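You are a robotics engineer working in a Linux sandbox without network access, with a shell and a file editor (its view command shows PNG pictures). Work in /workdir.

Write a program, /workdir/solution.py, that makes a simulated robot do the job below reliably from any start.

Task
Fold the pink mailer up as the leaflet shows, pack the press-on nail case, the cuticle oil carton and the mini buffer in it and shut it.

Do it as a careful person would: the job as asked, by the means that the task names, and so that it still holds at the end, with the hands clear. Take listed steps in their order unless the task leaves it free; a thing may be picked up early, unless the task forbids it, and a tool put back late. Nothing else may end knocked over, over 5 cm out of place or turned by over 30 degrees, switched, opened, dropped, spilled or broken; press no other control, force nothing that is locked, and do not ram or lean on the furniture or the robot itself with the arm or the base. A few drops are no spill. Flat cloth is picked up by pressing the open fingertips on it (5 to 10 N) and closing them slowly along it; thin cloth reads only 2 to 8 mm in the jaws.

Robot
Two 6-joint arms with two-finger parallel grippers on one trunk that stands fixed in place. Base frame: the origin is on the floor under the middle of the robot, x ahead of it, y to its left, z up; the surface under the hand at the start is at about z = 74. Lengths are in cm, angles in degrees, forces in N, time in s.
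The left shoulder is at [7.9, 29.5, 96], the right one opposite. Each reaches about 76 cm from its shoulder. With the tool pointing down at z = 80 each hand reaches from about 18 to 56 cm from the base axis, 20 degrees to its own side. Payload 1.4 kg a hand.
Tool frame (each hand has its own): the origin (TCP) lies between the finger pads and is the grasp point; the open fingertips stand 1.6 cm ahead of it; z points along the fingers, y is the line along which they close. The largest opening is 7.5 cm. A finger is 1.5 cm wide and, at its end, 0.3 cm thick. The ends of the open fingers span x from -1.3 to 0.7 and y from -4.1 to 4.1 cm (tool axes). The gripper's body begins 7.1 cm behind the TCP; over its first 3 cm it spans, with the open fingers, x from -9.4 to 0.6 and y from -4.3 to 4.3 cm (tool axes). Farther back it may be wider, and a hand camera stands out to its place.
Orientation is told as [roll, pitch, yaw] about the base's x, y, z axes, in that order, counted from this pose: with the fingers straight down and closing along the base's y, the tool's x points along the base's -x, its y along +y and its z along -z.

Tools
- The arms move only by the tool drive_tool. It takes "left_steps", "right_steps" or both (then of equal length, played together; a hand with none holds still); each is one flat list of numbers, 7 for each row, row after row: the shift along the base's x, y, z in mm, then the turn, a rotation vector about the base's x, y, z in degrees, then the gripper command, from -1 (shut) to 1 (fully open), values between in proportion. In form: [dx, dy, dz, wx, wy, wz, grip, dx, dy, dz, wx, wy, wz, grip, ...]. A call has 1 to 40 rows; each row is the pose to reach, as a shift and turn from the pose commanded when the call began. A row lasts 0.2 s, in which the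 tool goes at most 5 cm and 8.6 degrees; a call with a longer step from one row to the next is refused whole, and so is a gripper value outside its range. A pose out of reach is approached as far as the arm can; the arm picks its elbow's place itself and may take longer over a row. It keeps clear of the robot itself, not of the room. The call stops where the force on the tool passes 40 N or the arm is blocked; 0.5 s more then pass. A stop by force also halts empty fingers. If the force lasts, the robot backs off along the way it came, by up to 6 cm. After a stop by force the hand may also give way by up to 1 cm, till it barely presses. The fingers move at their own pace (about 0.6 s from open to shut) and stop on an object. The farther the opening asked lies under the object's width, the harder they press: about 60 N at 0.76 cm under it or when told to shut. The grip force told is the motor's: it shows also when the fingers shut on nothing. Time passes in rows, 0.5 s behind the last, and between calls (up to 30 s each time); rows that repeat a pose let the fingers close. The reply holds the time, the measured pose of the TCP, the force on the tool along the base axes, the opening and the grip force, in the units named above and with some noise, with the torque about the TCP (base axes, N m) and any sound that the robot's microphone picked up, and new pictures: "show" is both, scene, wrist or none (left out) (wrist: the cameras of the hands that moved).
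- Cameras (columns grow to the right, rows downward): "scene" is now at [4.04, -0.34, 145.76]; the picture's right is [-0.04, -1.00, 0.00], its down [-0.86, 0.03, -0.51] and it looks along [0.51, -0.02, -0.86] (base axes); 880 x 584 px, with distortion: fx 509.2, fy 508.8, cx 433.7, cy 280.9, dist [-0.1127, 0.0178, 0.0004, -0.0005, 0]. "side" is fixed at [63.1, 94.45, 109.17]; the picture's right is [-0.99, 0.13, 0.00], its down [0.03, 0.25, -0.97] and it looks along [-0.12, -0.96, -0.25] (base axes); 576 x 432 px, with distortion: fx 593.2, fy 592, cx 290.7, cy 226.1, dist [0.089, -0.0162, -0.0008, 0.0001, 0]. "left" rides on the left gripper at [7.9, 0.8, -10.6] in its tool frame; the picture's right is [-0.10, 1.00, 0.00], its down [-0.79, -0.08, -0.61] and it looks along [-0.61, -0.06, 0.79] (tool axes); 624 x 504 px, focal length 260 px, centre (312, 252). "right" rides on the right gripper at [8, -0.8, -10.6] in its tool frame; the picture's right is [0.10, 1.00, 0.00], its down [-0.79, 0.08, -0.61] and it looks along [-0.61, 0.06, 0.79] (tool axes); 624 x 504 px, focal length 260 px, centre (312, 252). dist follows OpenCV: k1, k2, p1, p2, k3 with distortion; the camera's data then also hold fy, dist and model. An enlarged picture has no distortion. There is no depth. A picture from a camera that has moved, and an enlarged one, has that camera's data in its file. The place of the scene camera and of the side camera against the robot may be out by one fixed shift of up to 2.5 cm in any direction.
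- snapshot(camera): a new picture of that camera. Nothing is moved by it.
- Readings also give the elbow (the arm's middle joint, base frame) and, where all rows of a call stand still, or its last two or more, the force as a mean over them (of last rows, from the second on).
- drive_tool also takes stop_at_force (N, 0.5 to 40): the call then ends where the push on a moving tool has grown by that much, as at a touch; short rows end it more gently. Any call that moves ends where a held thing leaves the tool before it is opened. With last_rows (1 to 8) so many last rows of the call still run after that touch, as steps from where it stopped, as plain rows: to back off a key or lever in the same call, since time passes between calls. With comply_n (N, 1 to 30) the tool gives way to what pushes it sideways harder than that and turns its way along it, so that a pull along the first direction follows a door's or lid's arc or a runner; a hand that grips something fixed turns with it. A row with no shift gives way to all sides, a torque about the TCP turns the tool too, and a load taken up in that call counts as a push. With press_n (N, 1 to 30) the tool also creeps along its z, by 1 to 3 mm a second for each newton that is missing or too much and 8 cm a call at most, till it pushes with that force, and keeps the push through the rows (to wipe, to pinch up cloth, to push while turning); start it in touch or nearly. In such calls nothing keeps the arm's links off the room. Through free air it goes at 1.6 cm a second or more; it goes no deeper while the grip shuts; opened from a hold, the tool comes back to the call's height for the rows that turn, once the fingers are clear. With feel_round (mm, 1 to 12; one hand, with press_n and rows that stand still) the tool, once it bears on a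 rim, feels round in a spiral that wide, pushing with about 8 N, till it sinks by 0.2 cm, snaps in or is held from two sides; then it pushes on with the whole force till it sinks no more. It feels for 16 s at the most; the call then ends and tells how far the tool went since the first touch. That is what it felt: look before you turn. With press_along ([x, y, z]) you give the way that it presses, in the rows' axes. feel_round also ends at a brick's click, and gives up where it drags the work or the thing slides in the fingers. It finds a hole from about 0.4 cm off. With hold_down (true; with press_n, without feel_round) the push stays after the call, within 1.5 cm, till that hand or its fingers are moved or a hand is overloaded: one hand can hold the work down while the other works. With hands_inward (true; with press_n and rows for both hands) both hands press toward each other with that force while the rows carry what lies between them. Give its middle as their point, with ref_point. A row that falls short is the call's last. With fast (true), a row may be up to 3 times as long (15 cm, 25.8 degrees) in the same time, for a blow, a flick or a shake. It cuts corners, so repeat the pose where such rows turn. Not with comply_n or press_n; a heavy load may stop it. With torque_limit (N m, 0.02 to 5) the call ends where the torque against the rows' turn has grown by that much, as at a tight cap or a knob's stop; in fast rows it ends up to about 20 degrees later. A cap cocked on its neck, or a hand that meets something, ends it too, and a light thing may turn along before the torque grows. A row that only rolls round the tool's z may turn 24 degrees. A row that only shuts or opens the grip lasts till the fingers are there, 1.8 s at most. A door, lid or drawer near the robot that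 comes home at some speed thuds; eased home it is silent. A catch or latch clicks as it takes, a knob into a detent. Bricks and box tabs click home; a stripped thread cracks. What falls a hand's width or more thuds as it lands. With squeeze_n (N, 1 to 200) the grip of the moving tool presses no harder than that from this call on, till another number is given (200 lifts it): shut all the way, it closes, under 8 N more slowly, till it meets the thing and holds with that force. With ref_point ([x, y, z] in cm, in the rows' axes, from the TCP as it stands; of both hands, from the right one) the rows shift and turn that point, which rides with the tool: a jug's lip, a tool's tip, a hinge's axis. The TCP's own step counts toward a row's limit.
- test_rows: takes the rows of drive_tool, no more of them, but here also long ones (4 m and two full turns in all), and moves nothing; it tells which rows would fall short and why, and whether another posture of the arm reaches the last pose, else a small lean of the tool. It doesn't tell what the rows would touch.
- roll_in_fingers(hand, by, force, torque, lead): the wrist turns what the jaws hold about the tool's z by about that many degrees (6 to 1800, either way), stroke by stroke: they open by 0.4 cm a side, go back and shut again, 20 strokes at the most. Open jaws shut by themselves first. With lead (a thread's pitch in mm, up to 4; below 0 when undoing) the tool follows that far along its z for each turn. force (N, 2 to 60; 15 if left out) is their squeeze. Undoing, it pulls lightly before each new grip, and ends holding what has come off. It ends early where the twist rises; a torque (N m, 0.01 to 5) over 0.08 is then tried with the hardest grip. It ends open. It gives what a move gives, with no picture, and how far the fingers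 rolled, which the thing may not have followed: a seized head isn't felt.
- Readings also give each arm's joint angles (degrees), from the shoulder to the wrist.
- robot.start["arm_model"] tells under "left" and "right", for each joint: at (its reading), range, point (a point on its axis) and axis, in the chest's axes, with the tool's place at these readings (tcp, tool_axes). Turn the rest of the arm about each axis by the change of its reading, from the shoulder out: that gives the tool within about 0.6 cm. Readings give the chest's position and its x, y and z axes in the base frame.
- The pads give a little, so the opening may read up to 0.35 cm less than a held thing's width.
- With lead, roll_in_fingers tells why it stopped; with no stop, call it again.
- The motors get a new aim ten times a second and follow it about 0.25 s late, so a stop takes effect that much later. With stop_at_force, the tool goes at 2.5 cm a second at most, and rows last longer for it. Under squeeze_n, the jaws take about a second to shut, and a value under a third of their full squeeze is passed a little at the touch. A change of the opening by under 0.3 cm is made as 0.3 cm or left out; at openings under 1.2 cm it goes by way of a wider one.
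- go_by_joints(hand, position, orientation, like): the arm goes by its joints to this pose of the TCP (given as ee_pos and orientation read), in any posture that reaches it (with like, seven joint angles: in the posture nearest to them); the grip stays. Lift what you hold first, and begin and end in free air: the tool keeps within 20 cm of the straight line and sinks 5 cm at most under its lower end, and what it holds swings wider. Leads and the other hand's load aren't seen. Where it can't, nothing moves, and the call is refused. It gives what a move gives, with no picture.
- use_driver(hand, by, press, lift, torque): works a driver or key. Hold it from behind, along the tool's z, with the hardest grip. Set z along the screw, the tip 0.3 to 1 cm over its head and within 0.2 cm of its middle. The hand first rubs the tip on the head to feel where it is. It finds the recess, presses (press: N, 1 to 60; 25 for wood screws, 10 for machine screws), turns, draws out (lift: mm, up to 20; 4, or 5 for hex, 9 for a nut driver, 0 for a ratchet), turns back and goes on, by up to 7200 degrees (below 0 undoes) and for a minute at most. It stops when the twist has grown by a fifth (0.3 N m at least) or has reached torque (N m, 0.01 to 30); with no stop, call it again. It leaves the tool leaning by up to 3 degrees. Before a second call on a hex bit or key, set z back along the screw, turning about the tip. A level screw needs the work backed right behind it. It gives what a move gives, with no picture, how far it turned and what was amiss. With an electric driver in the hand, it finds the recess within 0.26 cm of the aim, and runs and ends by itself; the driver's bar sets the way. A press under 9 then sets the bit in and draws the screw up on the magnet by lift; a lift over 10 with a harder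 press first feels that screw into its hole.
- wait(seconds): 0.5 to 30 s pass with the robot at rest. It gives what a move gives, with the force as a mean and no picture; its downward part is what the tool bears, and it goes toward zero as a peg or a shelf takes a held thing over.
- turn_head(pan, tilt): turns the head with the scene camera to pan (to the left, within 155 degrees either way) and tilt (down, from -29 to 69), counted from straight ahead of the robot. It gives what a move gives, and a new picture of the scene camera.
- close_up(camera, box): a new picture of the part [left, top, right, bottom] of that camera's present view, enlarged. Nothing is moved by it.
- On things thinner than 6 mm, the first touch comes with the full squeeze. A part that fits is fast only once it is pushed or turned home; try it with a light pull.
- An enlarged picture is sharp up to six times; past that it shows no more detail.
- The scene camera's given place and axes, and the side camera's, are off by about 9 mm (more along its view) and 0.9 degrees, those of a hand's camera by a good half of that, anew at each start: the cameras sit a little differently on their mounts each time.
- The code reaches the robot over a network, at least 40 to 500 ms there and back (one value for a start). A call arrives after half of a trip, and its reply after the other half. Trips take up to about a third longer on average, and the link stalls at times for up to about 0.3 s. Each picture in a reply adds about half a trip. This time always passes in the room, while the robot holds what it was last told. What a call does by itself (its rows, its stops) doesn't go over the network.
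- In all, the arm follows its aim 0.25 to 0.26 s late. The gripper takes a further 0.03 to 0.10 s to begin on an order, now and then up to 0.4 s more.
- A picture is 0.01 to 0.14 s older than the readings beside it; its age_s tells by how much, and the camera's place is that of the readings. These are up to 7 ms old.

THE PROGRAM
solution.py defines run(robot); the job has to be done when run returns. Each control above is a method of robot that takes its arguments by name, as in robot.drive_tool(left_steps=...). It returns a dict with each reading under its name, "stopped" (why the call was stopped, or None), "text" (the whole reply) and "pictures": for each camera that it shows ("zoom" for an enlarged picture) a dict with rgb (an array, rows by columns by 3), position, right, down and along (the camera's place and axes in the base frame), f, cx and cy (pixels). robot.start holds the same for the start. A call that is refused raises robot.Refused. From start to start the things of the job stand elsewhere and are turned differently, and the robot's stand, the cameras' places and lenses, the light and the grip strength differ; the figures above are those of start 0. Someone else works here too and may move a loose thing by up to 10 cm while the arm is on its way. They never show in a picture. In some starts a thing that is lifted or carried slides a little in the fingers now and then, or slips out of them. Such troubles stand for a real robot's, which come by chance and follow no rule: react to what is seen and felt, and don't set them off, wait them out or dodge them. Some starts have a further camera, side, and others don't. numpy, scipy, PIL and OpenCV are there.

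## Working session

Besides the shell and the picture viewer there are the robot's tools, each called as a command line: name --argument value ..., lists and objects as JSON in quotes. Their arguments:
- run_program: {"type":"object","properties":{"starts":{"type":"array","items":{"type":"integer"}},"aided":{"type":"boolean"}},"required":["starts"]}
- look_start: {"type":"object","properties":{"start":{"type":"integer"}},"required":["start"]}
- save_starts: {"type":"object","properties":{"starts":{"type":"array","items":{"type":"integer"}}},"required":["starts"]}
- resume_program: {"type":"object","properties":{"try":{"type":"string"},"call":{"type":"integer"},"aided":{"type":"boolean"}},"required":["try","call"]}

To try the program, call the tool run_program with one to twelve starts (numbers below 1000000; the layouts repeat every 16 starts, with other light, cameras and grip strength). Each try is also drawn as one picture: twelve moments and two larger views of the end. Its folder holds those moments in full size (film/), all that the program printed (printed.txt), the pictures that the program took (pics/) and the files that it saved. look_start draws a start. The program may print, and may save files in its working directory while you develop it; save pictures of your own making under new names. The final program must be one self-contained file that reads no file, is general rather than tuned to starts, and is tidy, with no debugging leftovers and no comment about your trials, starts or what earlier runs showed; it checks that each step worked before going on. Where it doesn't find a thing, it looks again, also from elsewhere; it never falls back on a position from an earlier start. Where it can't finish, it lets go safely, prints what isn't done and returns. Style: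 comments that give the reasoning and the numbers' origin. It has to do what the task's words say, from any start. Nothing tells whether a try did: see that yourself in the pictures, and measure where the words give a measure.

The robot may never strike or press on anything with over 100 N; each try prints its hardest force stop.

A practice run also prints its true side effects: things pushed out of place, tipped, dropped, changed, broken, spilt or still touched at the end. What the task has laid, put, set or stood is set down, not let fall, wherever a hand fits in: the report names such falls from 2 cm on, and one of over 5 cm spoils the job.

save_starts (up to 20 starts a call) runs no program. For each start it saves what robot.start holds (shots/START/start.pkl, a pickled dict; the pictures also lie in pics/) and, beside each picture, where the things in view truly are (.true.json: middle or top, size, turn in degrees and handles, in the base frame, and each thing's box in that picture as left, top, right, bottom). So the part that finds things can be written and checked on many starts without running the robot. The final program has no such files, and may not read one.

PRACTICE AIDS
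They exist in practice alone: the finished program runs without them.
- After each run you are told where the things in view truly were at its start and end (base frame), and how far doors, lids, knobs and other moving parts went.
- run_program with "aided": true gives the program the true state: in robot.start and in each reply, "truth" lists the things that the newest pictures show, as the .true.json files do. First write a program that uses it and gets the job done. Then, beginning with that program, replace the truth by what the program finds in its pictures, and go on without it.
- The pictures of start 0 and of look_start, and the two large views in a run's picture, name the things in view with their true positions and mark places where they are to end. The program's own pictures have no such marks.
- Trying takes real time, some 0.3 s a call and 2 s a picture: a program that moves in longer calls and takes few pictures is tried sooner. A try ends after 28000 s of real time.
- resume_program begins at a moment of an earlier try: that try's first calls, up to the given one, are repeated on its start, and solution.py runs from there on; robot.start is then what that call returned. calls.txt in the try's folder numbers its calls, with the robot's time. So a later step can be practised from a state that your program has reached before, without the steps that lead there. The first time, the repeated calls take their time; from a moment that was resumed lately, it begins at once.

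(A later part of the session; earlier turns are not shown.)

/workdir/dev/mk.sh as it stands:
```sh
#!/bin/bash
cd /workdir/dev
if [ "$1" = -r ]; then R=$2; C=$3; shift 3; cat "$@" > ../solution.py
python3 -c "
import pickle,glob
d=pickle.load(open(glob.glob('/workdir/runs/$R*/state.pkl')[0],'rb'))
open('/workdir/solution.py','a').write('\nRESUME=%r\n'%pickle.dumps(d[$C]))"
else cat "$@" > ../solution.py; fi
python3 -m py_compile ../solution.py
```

```bash
cd /workdir; cat src/e_see.py src/f_find.py
```

```text
# ---------------------------------------------------------------- seeing the mailer

def edge_samples(pitch=0.7):
    """Points along the blank's cut edges and creases: panel's number, place, direction, and 1 on a crease."""
    rows = []
    for k, (name, (parent, crease, out, outline)) in enumerate(PANELS.items()):
        for a, b in zip(vec(outline), np.roll(outline, -1, 0)):
            def along(point, way):
                return abs((a - point) @ way) + abs((b - point) @ way) < 0.02
            if not any(child[0] == name and along(*child[1:3]) for child in PANELS.values()):
                n = max(1, round(norm(b - a) / pitch))
                rows += [(k, *(a + (b - a) * (i + .5) / n), *unit(b - a), bool(parent) and along(crease, out)) for i in range(n)]
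    return vec(rows)


def carried_by(name):
    return {name}.union(*[carried_by(child) for child, panel in PANELS.items() if panel[0] == name])


SAMPLES = edge_samples()
MOVES_WITH = {name: np.isin(SAMPLES[:, 0], [list(PANELS).index(n) for n in carried_by(name)]) for name in PANELS}


def card_depth(mailer, eye, X):
    """Where the rays from the eye through X first meet card, as a share of the way to X (inf: nowhere)."""
    first = np.full(len(X), np.inf)
    for name, (N, offset) in SIDES.items():
        R, t = mailer.frame(name)
        start, rays = (eye - t) @ R, (X - eye) @ R
        k = (np.sign(start[2]) * CARD / 2 - start[2]) / (rays[:, 2] + 1e-9)
        hit = (k > 0) & ((start[:2] + k[:, None] * rays[:, :2]) @ N > offset).all(1)
        first = np.where(hit, np.minimum(first, k), first)
    return first


def colours(rgb, blur=0.9):
    """Pinkness, yellowness and lightness. As logarithms they change by a mere constant with light and colour cast."""
    r, g, b = np.moveaxis(np.log(cv2.GaussianBlur(rgb.astype(np.float32), (0, 0), blur) + 12), -1, 0)
    return r + b - 2 * g, r - b, (r + g + b) / 3


class View:
    """A picture made ready for fitting. turn (about the pivot) and shift put its camera's place right."""

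    def __init__(self, picture, pivot=None, balls=()):
        self.given, self.rgb = picture, picture['rgb']
        self.pivot = picture['position'] if pivot is None else pivot
        self.turn, self.shift = np.eye(3), np.zeros(3)
        self.pink, self.yellow, self.light = colours(self.rgb)
        self.blind = np.zeros_like(self.pink)
        ring = np.outer(cos(np.arange(0, 360, 30)), picture['right']) + np.outer(sin(np.arange(0, 360, 30)), picture['down'])
        for X, r in balls:
            ray = X - picture['position']
            if ray @ picture['along'] > max(0.45 * norm(ray), r):
                cv2.fillConvexPoly(self.blind, np.int32(project(picture, X + 1.15 * r * ring)), 1)

    @property
    def camera(self):
        return {**self.given, 'position': self.pivot + self.turn @ (self.given['position'] - self.pivot) + self.shift,
                **{k: self.turn @ self.given[k] for k in ('right', 'down', 'along')}}

    def scale(self, X):
        """Pixels to the centimetre."""
        cam = self.camera
        return cam['f'] / np.median((X - cam['position']) @ cam['along'])

    def edges(self, mailer):
        """The model's edges in sight: sample, place, pixel, normal in the picture (off the card), and if on the outline."""
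        cam = self.camera
        eye, (X, T) = cam['position'], np.zeros((2, len(SAMPLES), 3))
        for k, name in enumerate(PANELS):
            (R, t), i = mailer.frame(name), SAMPLES[:, 0] == k
            X[i] = t + SAMPLES[i, 1:3] @ R[:, :2].T + R[:, 2] * np.sign((eye - t) @ R[:, 2]) * CARD / 2
            T[i] = SAMPLES[i, 3:5] @ R[:, :2].T
        px = project(cam, X)
        i = np.flatnonzero((unit(X - eye) @ cam['along'] > 0.45) & (px > 4).all(1) & (px + 5 < self.pink.shape[::-1]).all(1))
        X, T, px = X[i], T[i], px[i]
        side = unit(np.cross(X - eye, T))
        here, one, other = card_depth(mailer, eye, np.r_[X, X + side * .45, X - side * .45]).reshape(3, -1)
        seen = (here > 1 - 0.35 / norm(X - eye)) & np.isfinite(np.minimum(one, other))
        side *= np.where(np.isfinite(other), 1, -1)[:, None]
        N = unit((project(cam, X + T * .1) - px)[:, ::-1] * (-1, 1))
        N *= np.sign(dot(project(cam, X + side * .1) - px, N))[:, None]
        return i[seen], X[seen], px[seen], N[seen], np.isinf(np.maximum(one, other))[seen]

    def evidence(self, px, N, rim, reach, step, half):
        """How much like the expected edge the picture looks (0 to 1) at each offset along the normals; nan where hidden."""
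        k = round(max(half, 3) / step)
        offsets = np.arange(-reach - k, reach + k + 1) * step

        def profile(image, slides=(-.7, 0, .7), border=cv2.BORDER_REPLICATE):
            lines = [px[:, None] + N[:, None] * offsets[:, None] + N[:, None, ::-1] * (-s * k * step, s * k * step) for s in slides]
            return np.mean([cv2.remap(image, np.float32(m), None, cv2.INTER_LINEAR, borderMode=border, borderValue=1) for m in lines], 0)

        def change(values, by):
            return values[:, k - by:len(offsets) - k - by] - values[:, k + by:len(offsets) - k + by]
        pink, light = profile(self.pink), profile(self.light)
        # The outline is where the pink ends; an edge in front of other card is a step or a dark line in the lightness.
        furrow = (light[:, :-2 * k] + light[:, 2 * k:]) / 2 - light[:, k:-k]
        line = np.maximum(np.abs(change(light, 1)) / .16, furrow / .08) * (np.abs(change(pink, k)) < .25)
        strength = np.maximum(np.where(rim[:, None], change(pink, k // 2) / .09, line), 0) ** 2
        likeness = strength / (1 + strength) * np.where(rim, 1, .6)[:, None]
        return np.where(profile(self.blind, (0,), cv2.BORDER_CONSTANT)[:, k:-k] < .01, likeness, np.nan)


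def best_offsets(J, likeness, prior, wide, rng):
    """The changes z (in units of their spread) that bring the edges, which move by J z, onto what looks like them."""
    n, rows, z = likeness.shape[1] // 2, np.arange(len(J)), np.zeros(J.shape[1])
    cover = np.eye(len(z))
    for blur in (6, 5, 4, 3, 2.5, 2) if wide else ():
        soft = cv2.GaussianBlur(cv2.dilate(np.float32(likeness), np.ones((1, int(blur) * 2 - 1))), (31, 1), blur / 1.5)
        soft, Z = np.pad(soft, ((0, 0), (1, 1)), constant_values=.1), rng.multivariate_normal(z, cover, 1500)
        score = soft[rows, np.clip(np.rint(Z @ J.T) + n + 1, 0, 2 * n + 2).astype(int)].sum(1) - 1.5 * dot(Z + prior, Z + prior)
        best = Z[np.argsort(-score)[:60]]
        z, cover = best.mean(0), np.cov(best.T) * 1.3 + 1e-4 * np.eye(len(z))
    offsets = np.arange(-n, n + 1)
    for width in np.geomspace(min(6, n / 2.5), 1.5, 8):
        near = np.exp(-.5 * ((offsets - (J @ z)[:, None]) / width) ** 2)
        pull = near * likeness ** 2
        aim = pull @ offsets / (pull.sum(1) + 1e-9)
        weight = pull.sum(1) / (pull.sum(1) + 0.05 * near.sum(1) + 1e-9) / (4 * max(width, 2) ** 2)
        H = J.T @ (J * weight[:, None]) + np.eye(len(z))
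        z = np.linalg.solve(H, J.T @ (weight * aim) - prior)
    return z


def fit(view, mailer, turn=0, shift=0, place=0, yaw=0, reach=2.5, **creases):
    """Fit the camera, the base and the creases to a picture; the arguments tell how unsure each is.

    Gives the mailer, and the share of its outline that was found.
    """
    spread = vec([turn] * 3 + [shift] * 3 + [place] * 2 + [yaw] + list(creases.values())) + 1e-3
    total, rng = 0 * spread, np.random.default_rng(0)
    for search in (reach, 1.0, 0.4):
        i, X, px, N, rim = view.edges(mailer)
        if len(i) < 12:
            return mailer, 0.0
        cam, scale = view.camera, view.scale(X)
        step = max(0.6, 0.06 * scale)
        n = int(search * scale / step) + 2
        likeness = view.evidence(px, N, rim, n, step, 0.25 * scale)
        G = np.stack([dot(project(cam, X + e * .05) - px, N) / .05 for e in np.eye(3)], 1) / step

        def about(point):
            return np.radians(np.cross(X - point, G))
        J = [-about(view.pivot + view.shift), -G, G[:, :2], about(mailer.centre)[:, 2:]]
        for name in creases:
            point, out, up = mailer.crease(name)
            J.append((about(point) @ np.cross(out, up) * MOVES_WITH[name][i])[:, None])
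        J = np.hstack(J) * spread
        z = best_offsets(J, np.nan_to_num(likeness, nan=.1), total / spread, search > 1.5, rng)
        d = z * spread
        total += d
        view.turn, view.shift = spin(d[:3]) @ view.turn, view.shift + d[3:6]
        mailer = mailer.moved(mailer.centre[:2] + d[6:8], mailer.yaw + d[8])
        mailer = mailer.but(**{name: mailer.angle[name] + a for name, a in zip(creases, d[9:])})
    found = likeness[np.arange(len(i)), np.clip(np.rint(J @ z) + n, 0, 2 * n).astype(int)][rim]
    return mailer, (found > .4).sum() / max(np.isfinite(found).sum(), 12)


def agreement(view, mailer):
    """Each edge sample that the picture bears out, within 0.2 cm, counts for the model; each other one against it."""
    i, X, px, N, rim = view.edges(mailer)
    if not len(i):
        return 0.0
    scale = view.scale(X)
    step = max(0.6, 0.06 * scale)
    return np.nansum(view.evidence(px, N, rim, int(0.2 * scale / step) + 1, step, 0.25 * scale).max(1) - np.where(rim, .45, .25))


def scan(views, mailer, name, spread):
    """Try a crease at every angle that it may have, for a bend that failed leaves it far from the expected one."""
    angles = mailer.angle[name] + 4 * np.arange(-spread, spread + 1)
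    low, high = (-90, 92) if name == 'lid' else (-2, 125 if name[:4] in ('wing', 'tuck') else 100)
    # The two creases of a side wall's narrow top bend alike.
    states = [mailer.but(**{name: a, name.replace('inner', 'top'): a}) for a in np.unique(np.clip(angles, low, high))]
    return max(states, key=lambda state: sum(agreement(view, state) for view in views) - 0.5 * abs(state.angle[name] - mailer.angle[name]) / spread)


def mount_error(picture, p, R, opening):
    """The shift of a hand's camera (tool axes) that puts the open fingertips where it shows them; None if unclear."""
    tips, found = p + vec([(0.6, s * (opening / 2 + .15), TIP) for s in (-1, 1)]) @ R.T, []
    red = cv2.GaussianBlur(picture['rgb'][..., 0].astype(np.float32), (0, 0), 0.7)
    for x, y in np.int32(project(picture, tips)):
        window = red[y - 30:y + 45, x - 30:x + 30]
        ground, finger = np.median(window[:8]), np.percentile(window, 5)
        dark = cv2.morphologyEx(np.uint8(window < .55 * finger + .45 * ground), cv2.MORPH_OPEN, np.ones((3, 3)))
        n, labels = cv2.connectedComponents(dark)
        rows, columns = np.nonzero(labels == 1 + np.argmax(np.bincount(labels[-1], minlength=n + 1)[1:]))
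        if ground < 1.7 * finger + 10 or len(rows) < 100 or rows.min() < 3 or (rows <= rows.min() + 3).sum() > 45:
            return None
        found.append((x - 30 + columns[rows <= rows.min() + 2].mean(), y - 30.5 + rows.min()))
    best = least_squares(lambda d: (project({**picture, 'position': picture['position'] + R @ d}, tips) - found).ravel(), np.zeros(3))
    return best.x if np.abs(best.fun).max() < 2.5 and norm(best.x) < 2 else None


# ---------------------------------------------------------------- finding things on the table

class Map:
    """A level square seen from above; rows run along x and columns along y."""

    def __init__(self, middle, half, cell):
        self.middle, self.cell, self.n = middle, cell, int(half / cell)

    def of(self, view, image):
        """What an image holds at each cell; 0 where that is out of sight."""
        k, cam = np.arange(-self.n, self.n + 1) * self.cell, view.camera
        P = self.middle + np.stack(np.broadcast_arrays(k[:, None], k, 0), -1).reshape(-1, 3)
        px = np.where((unit(P - cam['position']) @ cam['along'])[:, None] > 0.5, project(cam, P), -9)
        return cv2.remap(np.float32(image * (1 - view.blind)), np.float32(px).reshape(len(k), len(k), 2), None, cv2.INTER_LINEAR)

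    def cells(self, P):
        return ((P - self.middle) / self.cell + self.n)[..., :2]

    def read(self, image, P):
        return image[tuple(np.moveaxis(np.clip(np.rint(self.cells(P)), 0, 2 * self.n).astype(int), -1, 0))]

    def shadow(self, view, shapes):
        """The cells that convex shapes hide from a camera."""
        eye, mask = view.camera['position'], np.zeros((2 * self.n + 1,) * 2, np.uint8)
        for P in shapes:
            cells = self.cells(eye + (P - eye) * (self.middle[2] - eye[2]) / (P[:, 2:] - eye[2]))
            cv2.fillConvexPoly(mask, cv2.convexHull(np.int32(16 * cells[:, ::-1])), 1, shift=4)
        return mask


def disc(radius):
    return cv2.getStructuringElement(cv2.MORPH_ELLIPSE, (2 * radius + 1,) * 2)


def match(view, votes, thing, radius, yaws, cell):
    """Slide and turn a thing until its shapes cover votes of 1 with votes of -1 around. Gives it and a score up to 1."""
    middle = np.r_[thing.centre[:2], np.median(np.concatenate(thing.shapes())[:, 2])]
    size = 1.3 * norm(np.concatenate(thing.shapes()) - middle).max() + 6 * cell
    small, large, best = Map(middle, size, cell), Map(middle, size + radius, cell), (-np.inf, thing)
    ground = large.of(view, np.clip(votes, -1, 1))
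    for yaw in yaws:
        inside = small.shadow(view, thing.moved(thing.centre, yaw).shapes())
        ring = cv2.dilate(inside, disc(3)) - inside
        kernel = cv2.GaussianBlur(np.float32(inside / inside.sum() - ring / ring.sum()) / 2, (0, 0), 0.7)
        _, score, _, at = cv2.minMaxLoc(cv2.matchTemplate(ground, kernel, cv2.TM_CCORR))
        if score > best[0]:
            best = score, thing.moved(middle[:2] + (vec(at[::-1]) - large.n + small.n) * cell, yaw)
    return best[::-1]


def wood_colour(view):
    """Pinkness and yellowness of the table, the most yellow large thing before the robot. Other colours count from these."""
    pink, yellow, seen = (Map(vec(52, 0, TABLE), 33, 1).of(view, image) for image in (view.pink, view.yellow, 1))
    order = np.argsort((2 * pink - yellow)[seen > .99])
    return [np.median(image[seen > .99][order[len(order) // 20:len(order) // 3]]) for image in (pink, yellow)]


TRAY, CASE, CARTON, BUFFER = 'order tray', 'press-on nail case', 'cuticle oil carton', 'mini buffer'
SIZES = {TRAY: vec(16, 21, 1.2), CASE: vec(8.5, 5.2, 1.6), CARTON: vec(11, 1.8, 1.7), BUFFER: vec(7.5, 2.4, 1.6)}
TRAY_FLOOR = 0.4
# The case is as white as the tray, so it is found by the red and yellow nails on its label: middle and half width of each.
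NAILS = [(a, b, width) for a, width in ((-3.25, .54), (0, .47), (3.25, .35)) for b in (1.42, -0.64)]


def votes_for(name, pink, yellow):
    """Above 0 where the colour, counted from the table's, is a thing's. Each limit lies half way to the nearest other colour."""
    if name == TRAY:
        return np.minimum(np.maximum(2 * pink - yellow - .2, -pink - .1), 2 * (.17 - pink)) / .1
    if name == CASE:
        return np.maximum(np.minimum(pink - .45, yellow - .1), np.minimum(-pink - .2, yellow - .3)) / .1
    if name == CARTON:
        return np.minimum(-pink - .11, .45 - yellow) / .06
    if name == BUFFER:
        return np.minimum(pink - .2, -yellow - .29) / .07
    return np.minimum(pink - .14, .6 - pink) / .04


class Thing:
    """The tray or one of the goods; centre is the middle of its underside."""

    def __init__(self, name, centre, yaw):
        self.name, self.size, self.centre, self.yaw, self.R = name, SIZES[name], centre, yaw, rot(UP, yaw)

    def moved(self, centre, yaw):
        return Thing(self.name, np.r_[centre, self.centre[len(centre):]], yaw)

    def at(self, shares):
        return self.centre + (vec(shares) * self.size) @ self.R.T

    def corners(self):
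        return self.at(list(product((-.5, .5), (-.5, .5), (0, 1))))

    def shapes(self):
        if self.name != CASE:
            return [self.corners()]
        k = np.arange(0, 360, 30)
        return [self.at(np.stack([a + width * cos(k), b + 0.88 * sin(k), self.size[2] + 0 * k], 1) / self.size) for a, b, width in NAILS]

    def underside(self):
        return self.at(list(product(np.linspace(-.5, .5, 7), np.linspace(-.5, .5, 7 if self.name == TRAY else 2), (0,))))

    def gap(self, X):
        return box_gap((X - self.centre) @ self.R, self.size * (-.5, -.5, -9), self.size * (.5, .5, 1))


def find(view, wood, thing, radius, turn=180):
    """Search for the mailer or a thing near where it is believed to be: first roughly, then closely."""
    votes = votes_for(thing.name, view.pink - wood[0], view.yellow - wood[1])
    cell = 0.25 if thing.name in (CASE, CARTON, BUFFER) else 0.8
    thing, _ = match(view, votes, thing, radius, thing.yaw + np.arange(-turn, turn, 6), cell)
    return match(view, votes, thing, 1 + radius / 5, thing.yaw + np.arange(-6, 7), 0.4 * cell)


class Table:
    """The table's edge and its free part. One picture tells no height, so all behind that part counts as 30 cm tall."""

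    def __init__(self, view, wood, mailer, tray):
        self.map = Map(vec(55, -5, TABLE), 65, 0.5)
        pink, yellow, light = (self.map.of(view, cv2.GaussianBlur(image, (0, 0), 1.2)) for image in (view.pink, view.yellow, view.light))
        seen, grey = self.map.of(view, 1) > .99, 2 * (pink - wood[0]) - (yellow - wood[1])
        # Glare and shade change the wood's colour gradually; the floor and all that stands on the table begin with a step.
        step = sum(k * cv2.morphologyEx(image, cv2.MORPH_GRADIENT, disc(1)) for k, image in ((1.5, yellow), (1, light)))
        even = seen & (step < 0.075 + 1.5 * np.median(step[seen & (grey < .06)]))
        n, patches = cv2.connectedComponents(cv2.erode(np.uint8(even), disc(2)))
        wooden = np.isin(patches, [k for k in range(1, n) if np.percentile(grey[patches == k], 25) < 0.17])
        top = cv2.dilate(np.uint8(wooden), disc(3)) | cv2.dilate(self.map.shadow(view, mailer.shapes() + tray.shapes()), disc(1))
        top = cv2.morphologyEx(cv2.morphologyEx(top, cv2.MORPH_CLOSE, disc(3)), cv2.MORPH_OPEN, disc(6))
        outline = max(cv2.findContours(top, cv2.RETR_EXTERNAL, cv2.CHAIN_APPROX_SIMPLE)[0], key=cv2.contourArea)
        free, whole = (cv2.fillPoly(0 * top, [line], 1) for line in (outline, cv2.convexHull(outline)))
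        behind = cv2.morphologyEx((np.maximum.accumulate(free) - free) * seen, cv2.MORPH_OPEN, disc(8))
        self.inside, self.free = self.depth(whole), self.depth(1 - behind)

    def depth(self, mask):
        return self.map.cell * np.subtract(*(cv2.distanceTransform(m, cv2.DIST_L2, 5).clip(0, 999) for m in (mask, 1 - mask)))

    def gap(self, X):
        """Beyond the edge a finger would find nothing to stand on, so that is out of bounds too."""
        height = X[..., 2] - TABLE
        return np.minimum(np.maximum(self.map.read(self.free, X), height - 30), np.maximum(self.map.read(self.inside, X), 3 * height - 2))
```

```bash
cd /workdir; cat src/g_plan.py; cat src/mk.sh src/lib.py src/t.py src/dry.py
```

```text
# ---------------------------------------------------------------- planning

ROOMY = 2.5                                      # more clearance than this is no better
CHEST = vec(-50, -50, 79.5), vec(16.1, 50, 85.4)  # the plate under the arms, which the robot guards
PARKED = {name: fk(name, vec(-25, 0, 75, 80, 90, 0)) for name in HANDS}  # high at the sides, out of the head's view
# A hand is steered by its fingertips, so a gap counts for more there than at the wrist. They may touch what they work on.
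WORTH = np.r_[np.interp(BALLS[:, 2], (-8, 1.6), (1, 3)), np.ones(9)]
BULK = np.flatnonzero(np.r_[(BALLS[:, 3] > 1) | (BALLS[:, 2] > 1), np.ones(9)])  # the balls that can meet the other arm
AT_WORK = np.r_[np.where(BALLS[:, 2] > -3, 9, 0), np.zeros(9)]
PINCHING = np.where(np.arange(len(WORTH)) < FINGER_BALLS, 9, 0)


def ball_gaps(X, r, Y, s):
    """The least gap between each set of balls X[i] and the balls Y."""
    squares = dot(X, X)[..., None] + dot(Y, Y) - 2 * X @ Y.T
    return (np.sqrt(np.maximum(squares, 0)) - s - r[:, None]).min((-1, -2))


def worry(room):
    """The cost of a clearance. Added up, these costs keep one narrow place from excusing another."""
    return 3 * np.exp(-np.clip(room, -9, 9) / 1.5)


class Space:
    """Where an arm may be: inside its limits, and clear of robot, table, mailer and whatever else stands there."""

    def __init__(self):
        self.table, self.things, self.loads = None, {}, {}
        self.skew = {name: np.eye(3) for name in HANDS}

    def commanded(self, hand, P, R, push):
        """The joint angles that the robot is asked for. It is these that it keeps in range and clear of itself."""
        q = ik(hand, P, self.skew[hand].T @ R)[0]
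        return q + give(hand, q, push + 0 * P)

    def reach(self, hand, P, R, push=ZERO):
        """The room to the joints' limits, 5 degrees to the cm, and that of a leading command's camera to the chest."""
        room = (ik(hand, P, self.skew[hand].T @ R)[1] - 3) / 5
        if push.any():
            q = self.commanded(hand, P, R, 1.2 * push)
            P, R = fk(hand, q)
            room = np.min([room, np.minimum(q - RANGES[:, 0], RANGES[:, 1] - q).min(-1) / 5 + 1.5,
                           box_gap(P + R @ BALLS[-4, :3], *CHEST) - BALLS[-4, 3] - 1], 0)
        return room

    def gap(self, X, mailer, way=None):
        """How far points are from the table, the mailer and the low things. Panels that lie flat are part of the table."""
        gaps = {name: mailer.gap(name, X) for name in PANELS if mailer.outline(name)[:, 2].max() > TABLE + 0.7}
        gaps.update({name: thing.gap(X) for name, thing in self.things.items()}, table=X[..., 2] - TABLE)
        return np.min([gap + (way.allowance(name) if way else 0) for name, gap in gaps.items()], 0)

    def room(self, hand, P, R, jaws, mailer, way=None, other=None):
        """The clearance of poses in cm."""
        X, r, _ = body(hand, P, R, jaws)
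        near, far = self.gap(X, mailer, way), np.minimum(box_gap(X, *CHEST), self.table.gap(X))
        room = np.minimum(np.minimum((near - r) * WORTH, far - r).min(-1), self.reach(hand, P, R))
        if hand in self.loads:
            room = np.minimum(room, 1.5 * self.gap(P[:, None] + self.loads[hand] @ np.swapaxes(R, -1, -2), mailer).min(-1))
        return room if other is None else np.minimum(room, ball_gaps(X, r, *other) - 1)

    def standing_room(self, mailer):
        """How far the mailer is from other things, and its base from the table's edge."""
        X = mailer.rims()
        gaps = [self.table.map.read(self.table.free, X), self.table.map.read(self.table.inside, mailer.outline('base')) + 2, box_gap(X, *CHEST)]
        return min(gap.min() for gap in gaps + [thing.gap(X) for thing in self.things.values()])

    def rate(self, hand, steps, way, other=None):
        """The least clearance along the steps for each of the choices that they hold."""
        room = np.minimum(np.min([self.reach(hand, step.p, step.R, step.push) for step in steps], 0), ROOMY)
        for step in steps:
            i = np.flatnonzero(room > -0.5)
            room[i] = np.minimum(room[i], self.room(hand, step.p[i], step.R[i], step.jaws, step.mailer, way, other))
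        return room

    def route(self, hand, start, goal, jaws, mailer, other):
        """Poses that lead from one pose to another through free air, and their least clearance."""
        def lifted(pose, rise, back):
            p, R = pose
            return [(p + rise * k * (UP * (1 - back) - R[:, 2] * back), R) for k in (.25, .5, .75, 1)]
        lifts = [(0, 0), (4, 0), (4, 1), (9, 0), (9, 1)]
        vias = list(product((0, 6, 13, 22), (0, 0.35, 0.75)))
        parked, best = ik(hand, *PARKED[hand])[0], None
        for first, last, (rise, inward) in sorted(product(lifts, lifts, vias), key=lambda c: c[0][0] + c[1][0] + c[2][0] + 25 * c[2][1]):
            up, down = lifted(start, *first), lifted(goal, *last)[::-1]
            a, b = ik(hand, *up[-1])[0], ik(hand, *down[0])[0]
            p, R = fk(hand, (a + b) / 2 * (1 - inward) + parked * inward)
            via, k = ik(hand, p + rise * UP, R)[0], np.linspace(0, 1, 2 + int(np.abs(b - a).max() / 7 + rise / 2 + 10 * inward))[:, None]
            poses = up + list(zip(*fk(hand, a + (b - a) * k + 4 * k * (1 - k) * (via - (a + b) / 2)))) + down + [goal]
            P, R = map(np.array, zip(*poses))
            room = self.room(hand, P, R, jaws, mailer, None, other)
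            # The ends are as close to things as the work needs; from there the clearance has to grow.
            wanted = np.min([np.full(len(P), 2.0)] + [room[i] + 0.3 * norm(P - P[i]) for i in (0, -1)], 0)
            lack = (wanted - room).max() + max(0.0, -room.min())
            if best is None or lack < best[0] - 0.1:
                best = lack, poses, room.min()
            if best[0] < 0.25:
                break
        return best[1:]


def turns(out, leans, tilts, twists):
    """Tool axes in the mailer's frame, and a cost: leaning toward out and along the crease, closing along out."""
    out = vec(*out, 0)
    lean, tilt, twist = vec(list(product(leans, tilts, twists))).T
    along = np.cross(UP, out)
    R = spin(np.outer(lean, along)) @ spin(np.outer(tilt, out)) @ spin(np.outer(twist, UP)) @ axes(-UP, along)
    return R, np.abs(lean - leans[0]) / 80 + np.abs(tilt) / 80 + np.abs(wrap(twist, 180)) / 200


def leaning(leans, headings=8, rolls=12):
    """Tool axes that lean by these angles in every direction and are rolled every way, and their leans."""
    lean, heading, roll = vec([c for c in product(leans, np.arange(headings) * 360 / headings, np.arange(rolls) * 360 / rolls)
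                               if c[0] or not c[1]]).T
    return spin(arm_plane(heading)[0] * lean[:, None]) @ spin(np.outer(roll, UP)) @ axes(-UP, vec(1, 0, 0)), lean


class Way:
    """A piece of work and the ways to do it. steps(mailer, turn, spot) gives its poses, for one choice or for many."""

    def __init__(self, steps, turned, spots, touching=(), pinched=None, cost=0.0):
        self.steps, self.touching, self.pinched = steps, touching, pinched
        self.turn, self.cost = np.repeat(turned[0], len(spots), 0), np.repeat(turned[1], len(spots)) + cost
        self.spot = np.tile(vec(spots), (len(turned[0]), 1))

    def allowance(self, name):
        return PINCHING if name == self.pinched else AT_WORK * (name in self.touching)


class Plan:
    """One way, the hand that takes it, and the other hand's hold."""

    def __init__(self, way, i, hand, hold, room, score):
        self.way, self.i, self.hand, self.hold, self.room, self.score = way, i, hand, hold, room, score

    def steps(self, mailer):
        return list(self.way.steps(mailer, self.way.turn[self.i], self.way.spot[self.i]))


def alone(space, mailer, way, hand, other, like=None):
    """The best way for one hand beside the balls of the other arm, with the tool turned much like a given one."""
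    steps = list(way.steps(mailer, way.turn, way.spot))
    room = space.rate(hand, steps, way, other)
    score = -worry(room) - way.cost - (0 if like is None else norm(rotvec(steps[0].R @ like.T)) / 60)
    i = np.argmax(np.where(room > 0, score, room - 99))
    return Plan(way, i, hand, None, room[i], score[i])


def hold_options(space, mailer, holds, hand, states, held):
    """The holds that have room in all these states of the mailer, cheapest first: cost, room, way, number, pose and jaws."""
    options = []
    for hold in holds:
        first, second, *_, last = hold.steps(mailer, hold.turn, hold.spot)
        room = space.rate(hand, [first, second] + [last._replace(mailer=state) for state in states], hold)
        cost = hold.cost + worry(room) - 0.8 * (np.arange(len(room)) == held.i if held and held.way is hold and held.hand == hand else 0)
        options += [(cost[j], room[j], hold, j, last.p[j], last.R[j], last.jaws) for j in np.flatnonzero(room > -0.5)]
    return sorted(options, key=lambda option: option[0])[:400]


def choose(space, mailer, ways, holds, held=None):
    """The best pair of a way to work and a hold for the other hand. held is a hold that a hand has already."""
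    best = None

    def beats(cost):
        return -cost > (best.score + 0.03 if best else -99)
    for way, hand in product(ways, HANDS):
        steps = list(way.steps(mailer, way.turn, way.spot))
        room = space.rate(hand, steps, way)
        cost = way.cost + worry(room)
        order = [i for i in np.argsort(cost)[:25] if room[i] > -0.5 and beats(cost[i])]
        if order and not holds:
            best = Plan(way, order[0], hand, None, room[order[0]], -cost[order[0]])
        options = order and hold_options(space, mailer, holds, OTHER[hand], [steps[k].mailer for k in (0, len(steps) // 2, -1)], held)
        if not options:
            continue
        costs, rooms, kinds, numbers, P, R, jaws = map(np.array, zip(*options))
        Y, s, _ = body(OTHER[hand], P, R, jaws)
        Y, s = np.float32(Y[:, BULK]), np.float32(s[BULK])
        for i in order:
            j = np.flatnonzero(beats(costs + cost[i] + worry(4)))
            if len(j):
                poses = [(step.p[i], step.R[i], step.jaws) for step in steps]
                poses += [(*fk(hand, space.commanded(hand, step.p[i], step.R[i], (step.push + 0 * step.p)[i])), step.jaws) for step in steps[-1:2:-2]]
                X = body(hand, *map(np.array, zip(*poses)))[0][:, BULK].reshape(-1, 3)
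                gaps = ball_gaps(Y[j], s, np.float32(X), np.resize(s, len(X))) - 1.2
                total = cost[i] + costs[j] + worry(np.minimum(gaps, 4))
                k = np.argmin(total)
                if beats(total[k]):
                    hold = Plan(kinds[j[k]], numbers[j[k]], OTHER[hand], None, rooms[j[k]], 0)
                    best = Plan(way, i, hand, hold, min(room[i], hold.room, gaps[k]), -total[k])
    return best


#!/bin/bash
# mk.sh            final program;   mk.sh [-r RUN CALL] -d 'python settings' [extra files]   debug build
cd /workdir/src
R=; if [ "$1" = -r ]; then R=$2; C=$3; shift 3; fi
cat [a-p]_*.py > ../solution.py
if [ "$1" = -d ]; then cat z_debug.py >> ../solution.py; echo "$2" >> ../solution.py; shift 2; [ -n "$1" ] && cat "$@" >> ../solution.py; fi
[ -n "$R" ] && python3 -c "
import pickle,glob
d=pickle.load(open(glob.glob('/workdir/runs/$R/state.pkl')[0],'rb'))
open('/workdir/solution.py','a').write('\nRESUME=%r\n'%d[$C])"
python3 -m py_compile ../solution.py
import glob as _g, json, os, sys, time, pickle
for _f in sorted(_g.glob('/workdir/src/[a-p]_*.py')): exec(compile(open(_f).read(), _f, 'exec'))
np.set_printoptions(precision=2, suppress=True, linewidth=200)
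def load(f):
    p=json.load(open(f[:-4]+'.json'))
    for k in ('position','right','down','along','dist'):
        if k in p: p[k]=vec(p[k])
    p['rgb']=cv2.imread(f)[...,::-1].copy(); return p
def sheet(ims,cols,w=None,out='/workdir/v/m.png'):
    sys.path.append('/workdir/dev'); from mont import mont; mont(ims,cols,w or ims[0].shape[1],out)
def why(S,M,way,top=3,hands=HANDS):
    steps=list(way.steps(M,way.turn,way.spot))
    for h in hands:
        rows=[]
        for i in range(len(way.turn)):
            c={}
            for k,st in enumerate(steps):
                X,r,m=body(h,st.p[i],st.R[i],st.jaws); q=ik(h,st.p[i],st.R[i])[0]; lim=np.minimum(q-RANGES[:,0],RANGES[:,1]-q)
                d={('J%d'%(lim.argmin()+1) if lim.min()<=m+1e-6 else 'reach'):((m-3)/5,'')}
                off=np.maximum(CHEST[0]-X,X-CHEST[1])
                G={'chest':norm(np.maximum(off,0))+np.minimum(off.max(-1),0),'table':X[:,2]-TABLE+way.allowance('table')}
                G.update({'thing%d'%n:t.gap(X) for n,t in enumerate([S.table,*S.things.values()])})
                G.update({n:(st.mailer.gap(n,X)+way.allowance(n)-r)*WORTH+r for n in PANELS if st.mailer.outline(n)[:,2].max()>TABLE+.5})
                for n,g in G.items(): b=(g-r).argmin(); d[n]=((g-r)[b],str(BALLS[b,:3].round()).replace('. ',' ') if b<len(BALLS) else 'arm')
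                for n,(v,b) in d.items():
                    if n not in c or v<c[n][0]: c[n]=(v,k,b)
            w=sorted(c.items(),key=lambda e:e[1][0])[:3]; rows.append((w[0][1][0],i,w))
        for v,i,w in sorted(rows,key=lambda e:-e[0])[:top]:
            R=M.R.T@steps[1].R[i]; print('  ',h[0],i,'z',R[:,2].round(1),'x',R[:,0].round(1),way.spot[i],*[f'{n} {a:.1f}@{k}{b}' for n,(a,k,b) in w])
def top(p,z=74):
    X,Y=np.meshgrid(np.arange(105,10,-1/2),np.arange(62,-72,-1/2),indexing='ij')
    m=project(p,np.stack([X,Y,0*X+z],-1).reshape(-1,3)).reshape(*X.shape,2)
    return lambda im:cv2.remap(im,np.float32(m),None,1)
def shot(s,cam='scene',run=102): return load(sorted(_g.glob(f'/workdir/runs/{run}_start{s}/pics/*{cam}.png'))[-1])
def truth(s): return {t['name']:t for t in json.load(open(f'/workdir/shots/{s}/pics/000_scene.true.json'))['things']}
SET=(0,1,2,3,4,5,6,7,8,11,12,14)
def headview(p):
    v=View(p); cv2.fillPoly(v.blind,[np.int32(project(p,vec([(18,y,85.4) for y in range(-45,46,5)]+[(0,45,85.4),(0,-45,85.4)])))],1); return v
def survey(s):
    v=headview(shot(s)); w=v.wood=wood_colour(v); M,q=find(v,w,Mailer((45,-5),0),40); M,f=fit(v,M,turn=.6,shift=1.5,place=9,yaw=9)
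    tray,qt=find(v,w,Thing(TRAY,vec(55,5,TABLE),0),40,90); return v,M,tray,Table(v,w,M,tray),(q,f,qt)

def state(run,n):
    import zlib,base64
    src=open('/workdir/src/z_debug.py').read(); exec(src[src.index('def holds_table'):src.index('class Quit')],globals())
    st=pickle.loads(zlib.decompress(base64.b64decode(pickle.load(open(f'/workdir/runs/{run}/state.pkl','rb'))[n])))
    j=Job.__new__(Job); j.__dict__.update(dec(st['job'])); return j
def view(run,n):
    src=open('/workdir/src/z_debug.py').read(); exec(src[src.index('SHORT='):src.index('LOG=')]+src[src.index('def holds_table'):src.index('class Quit')],globals())
    f=n if isinstance(n,str) else _g.glob(f'/workdir/runs/{run}/view{n:04d}*.pkl')[0]
    d=pickle.load(open(f,'rb')); v=View({**d['cam'],'rgb':cv2.imdecode(d['jpg'],1)[...,::-1].copy()},d['pivot']); v.turn,v.shift,v.wood=d['turn'],d['shift'],d['wood']
    v.blind=np.float32(np.unpackbits(d['blind'])[:v.pink.size].reshape(v.pink.shape)); v.M=dec(d['M']); v.truth=T=d['T']
    if T: m=T['pink mailer']; v.T=Mailer(m['centre'],m['yaw'],**{SHORT[''.join(w[0] for w in n.split()[2:])]:t['now'] for n,t in T.items() if 'now' in t and n.startswith('pink mailer')})
    return v
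def draw(v,M):
    im=v.rgb[...,::-1].copy(); im[v.blind>0]=im[v.blind>0]*.7; i,X,px,N,rim=v.edges(M)
    for p,r in zip(px,rim): cv2.circle(im,tuple(np.int32(p*16)),20,(0,140,0) if r else (200,0,0),-1,cv2.LINE_AA,4)
    return im
def tabim(v,tab):
    im=np.uint8(np.dstack([tab.map.of(v,v.rgb[...,k]) for k in (2,1,0)])); im[tab.free<0,2]=255; im[tab.inside<0]//=2; return im[::-1,::-1][20:215].copy()
from lib import *
sheet([tabim(v,Table(v,v.wood,M,tray)) for s,v,M,tray in pickle.load(open('/workdir/v/surveys.pkl','rb'))],7)
from lib import *
from multiprocessing import Pool
def dry(s):
    v,M,tray,tab,q=survey(s); m=truth(s)['pink mailer']; v.shift=v.shift+(m['centre']-M.centre)*(1,1,0); tray=tray.moved(tray.centre+(m['centre']-M.centre)*(1,1,0),tray.yaw); M=M.moved(m['centre'],m['yaw'])
    S=Space(); S.table=Table(v,v.wood,M,tray); S.things={TRAY:tray}; out=f'{s}:'; t0=time.time()
    def stand(tag,home,works,**after):
        nonlocal M,out; out+=f' | {tag}'
        for _ in range(4):
            g=best_stand(S,M,home,works)[1]
            if g is M: break
            try: pl=plan_slide(S,M,g)
            except Failed: out+=' NOSLIDE'; M=g; continue
            st=[x.mailer for x in pl.steps(M)]; M=st[-1]; c=min(S.standing_room(x) for x in st[4:])
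            out+=f' {pl.hand[0]}({M.centre[0]:.0f},{M.centre[1]:.0f},{M.yaw:.0f})'+(f'HIT{c:.1f}' if c<.3 else '')
        r=[choose(S,M.but(**a),w,h) for a,w,h in works]; out+=' %.1f'%min(p.room if p else -1 for p in r); M=M.but(**after)
    a,b='RL' if best_stand(S,M,(*FOR_WING['R'][:2],M.yaw),wing_works('R'))[0]>best_stand(S,M,(*FOR_WING['L'][:2],M.yaw),wing_works('L'))[0]+.2 else 'LR'; stand(a,(*FOR_WING[a][:2],M.yaw),wing_works(a),**{'wing'+a:93}); stand(b,FOR_WING[b],wing_works(b),**{'wing'+b:93})
    stand('Z',FOR_WALLS,[({}, Z_FOLDS, [BY_BACK])] + FRONT_WORKS,back=78,lid=-55,front=84)
    stand('E',FOR_SIDES,[({}, [swing_in(ear, 150)], [AT_FRONT]) for ear in EARS]+side_works('L')[:1],**dict.fromkeys(EARS,84))
    for k in 'LR': stand('S'+k,FOR_SIDES,side_works(k),**dict.fromkeys(wall_creases(k)+['front','back'],90))
    stand('T',FOR_LID,[({}, [BEND_TUCK], [AT_FRONT]),({'tuck': 55}, [hem('tuck')], [AT_FRONT])],tuck=95); stand('C',FOR_LID,[({}, [tuck_in()], [])])
    return out+f' {time.time()-t0:.0f}s'
if __name__=='__main__':
    with Pool(2) as P:
        for o in P.imap(dry,[int(a) for a in sys.argv[1:]] or SET): print(o)
```

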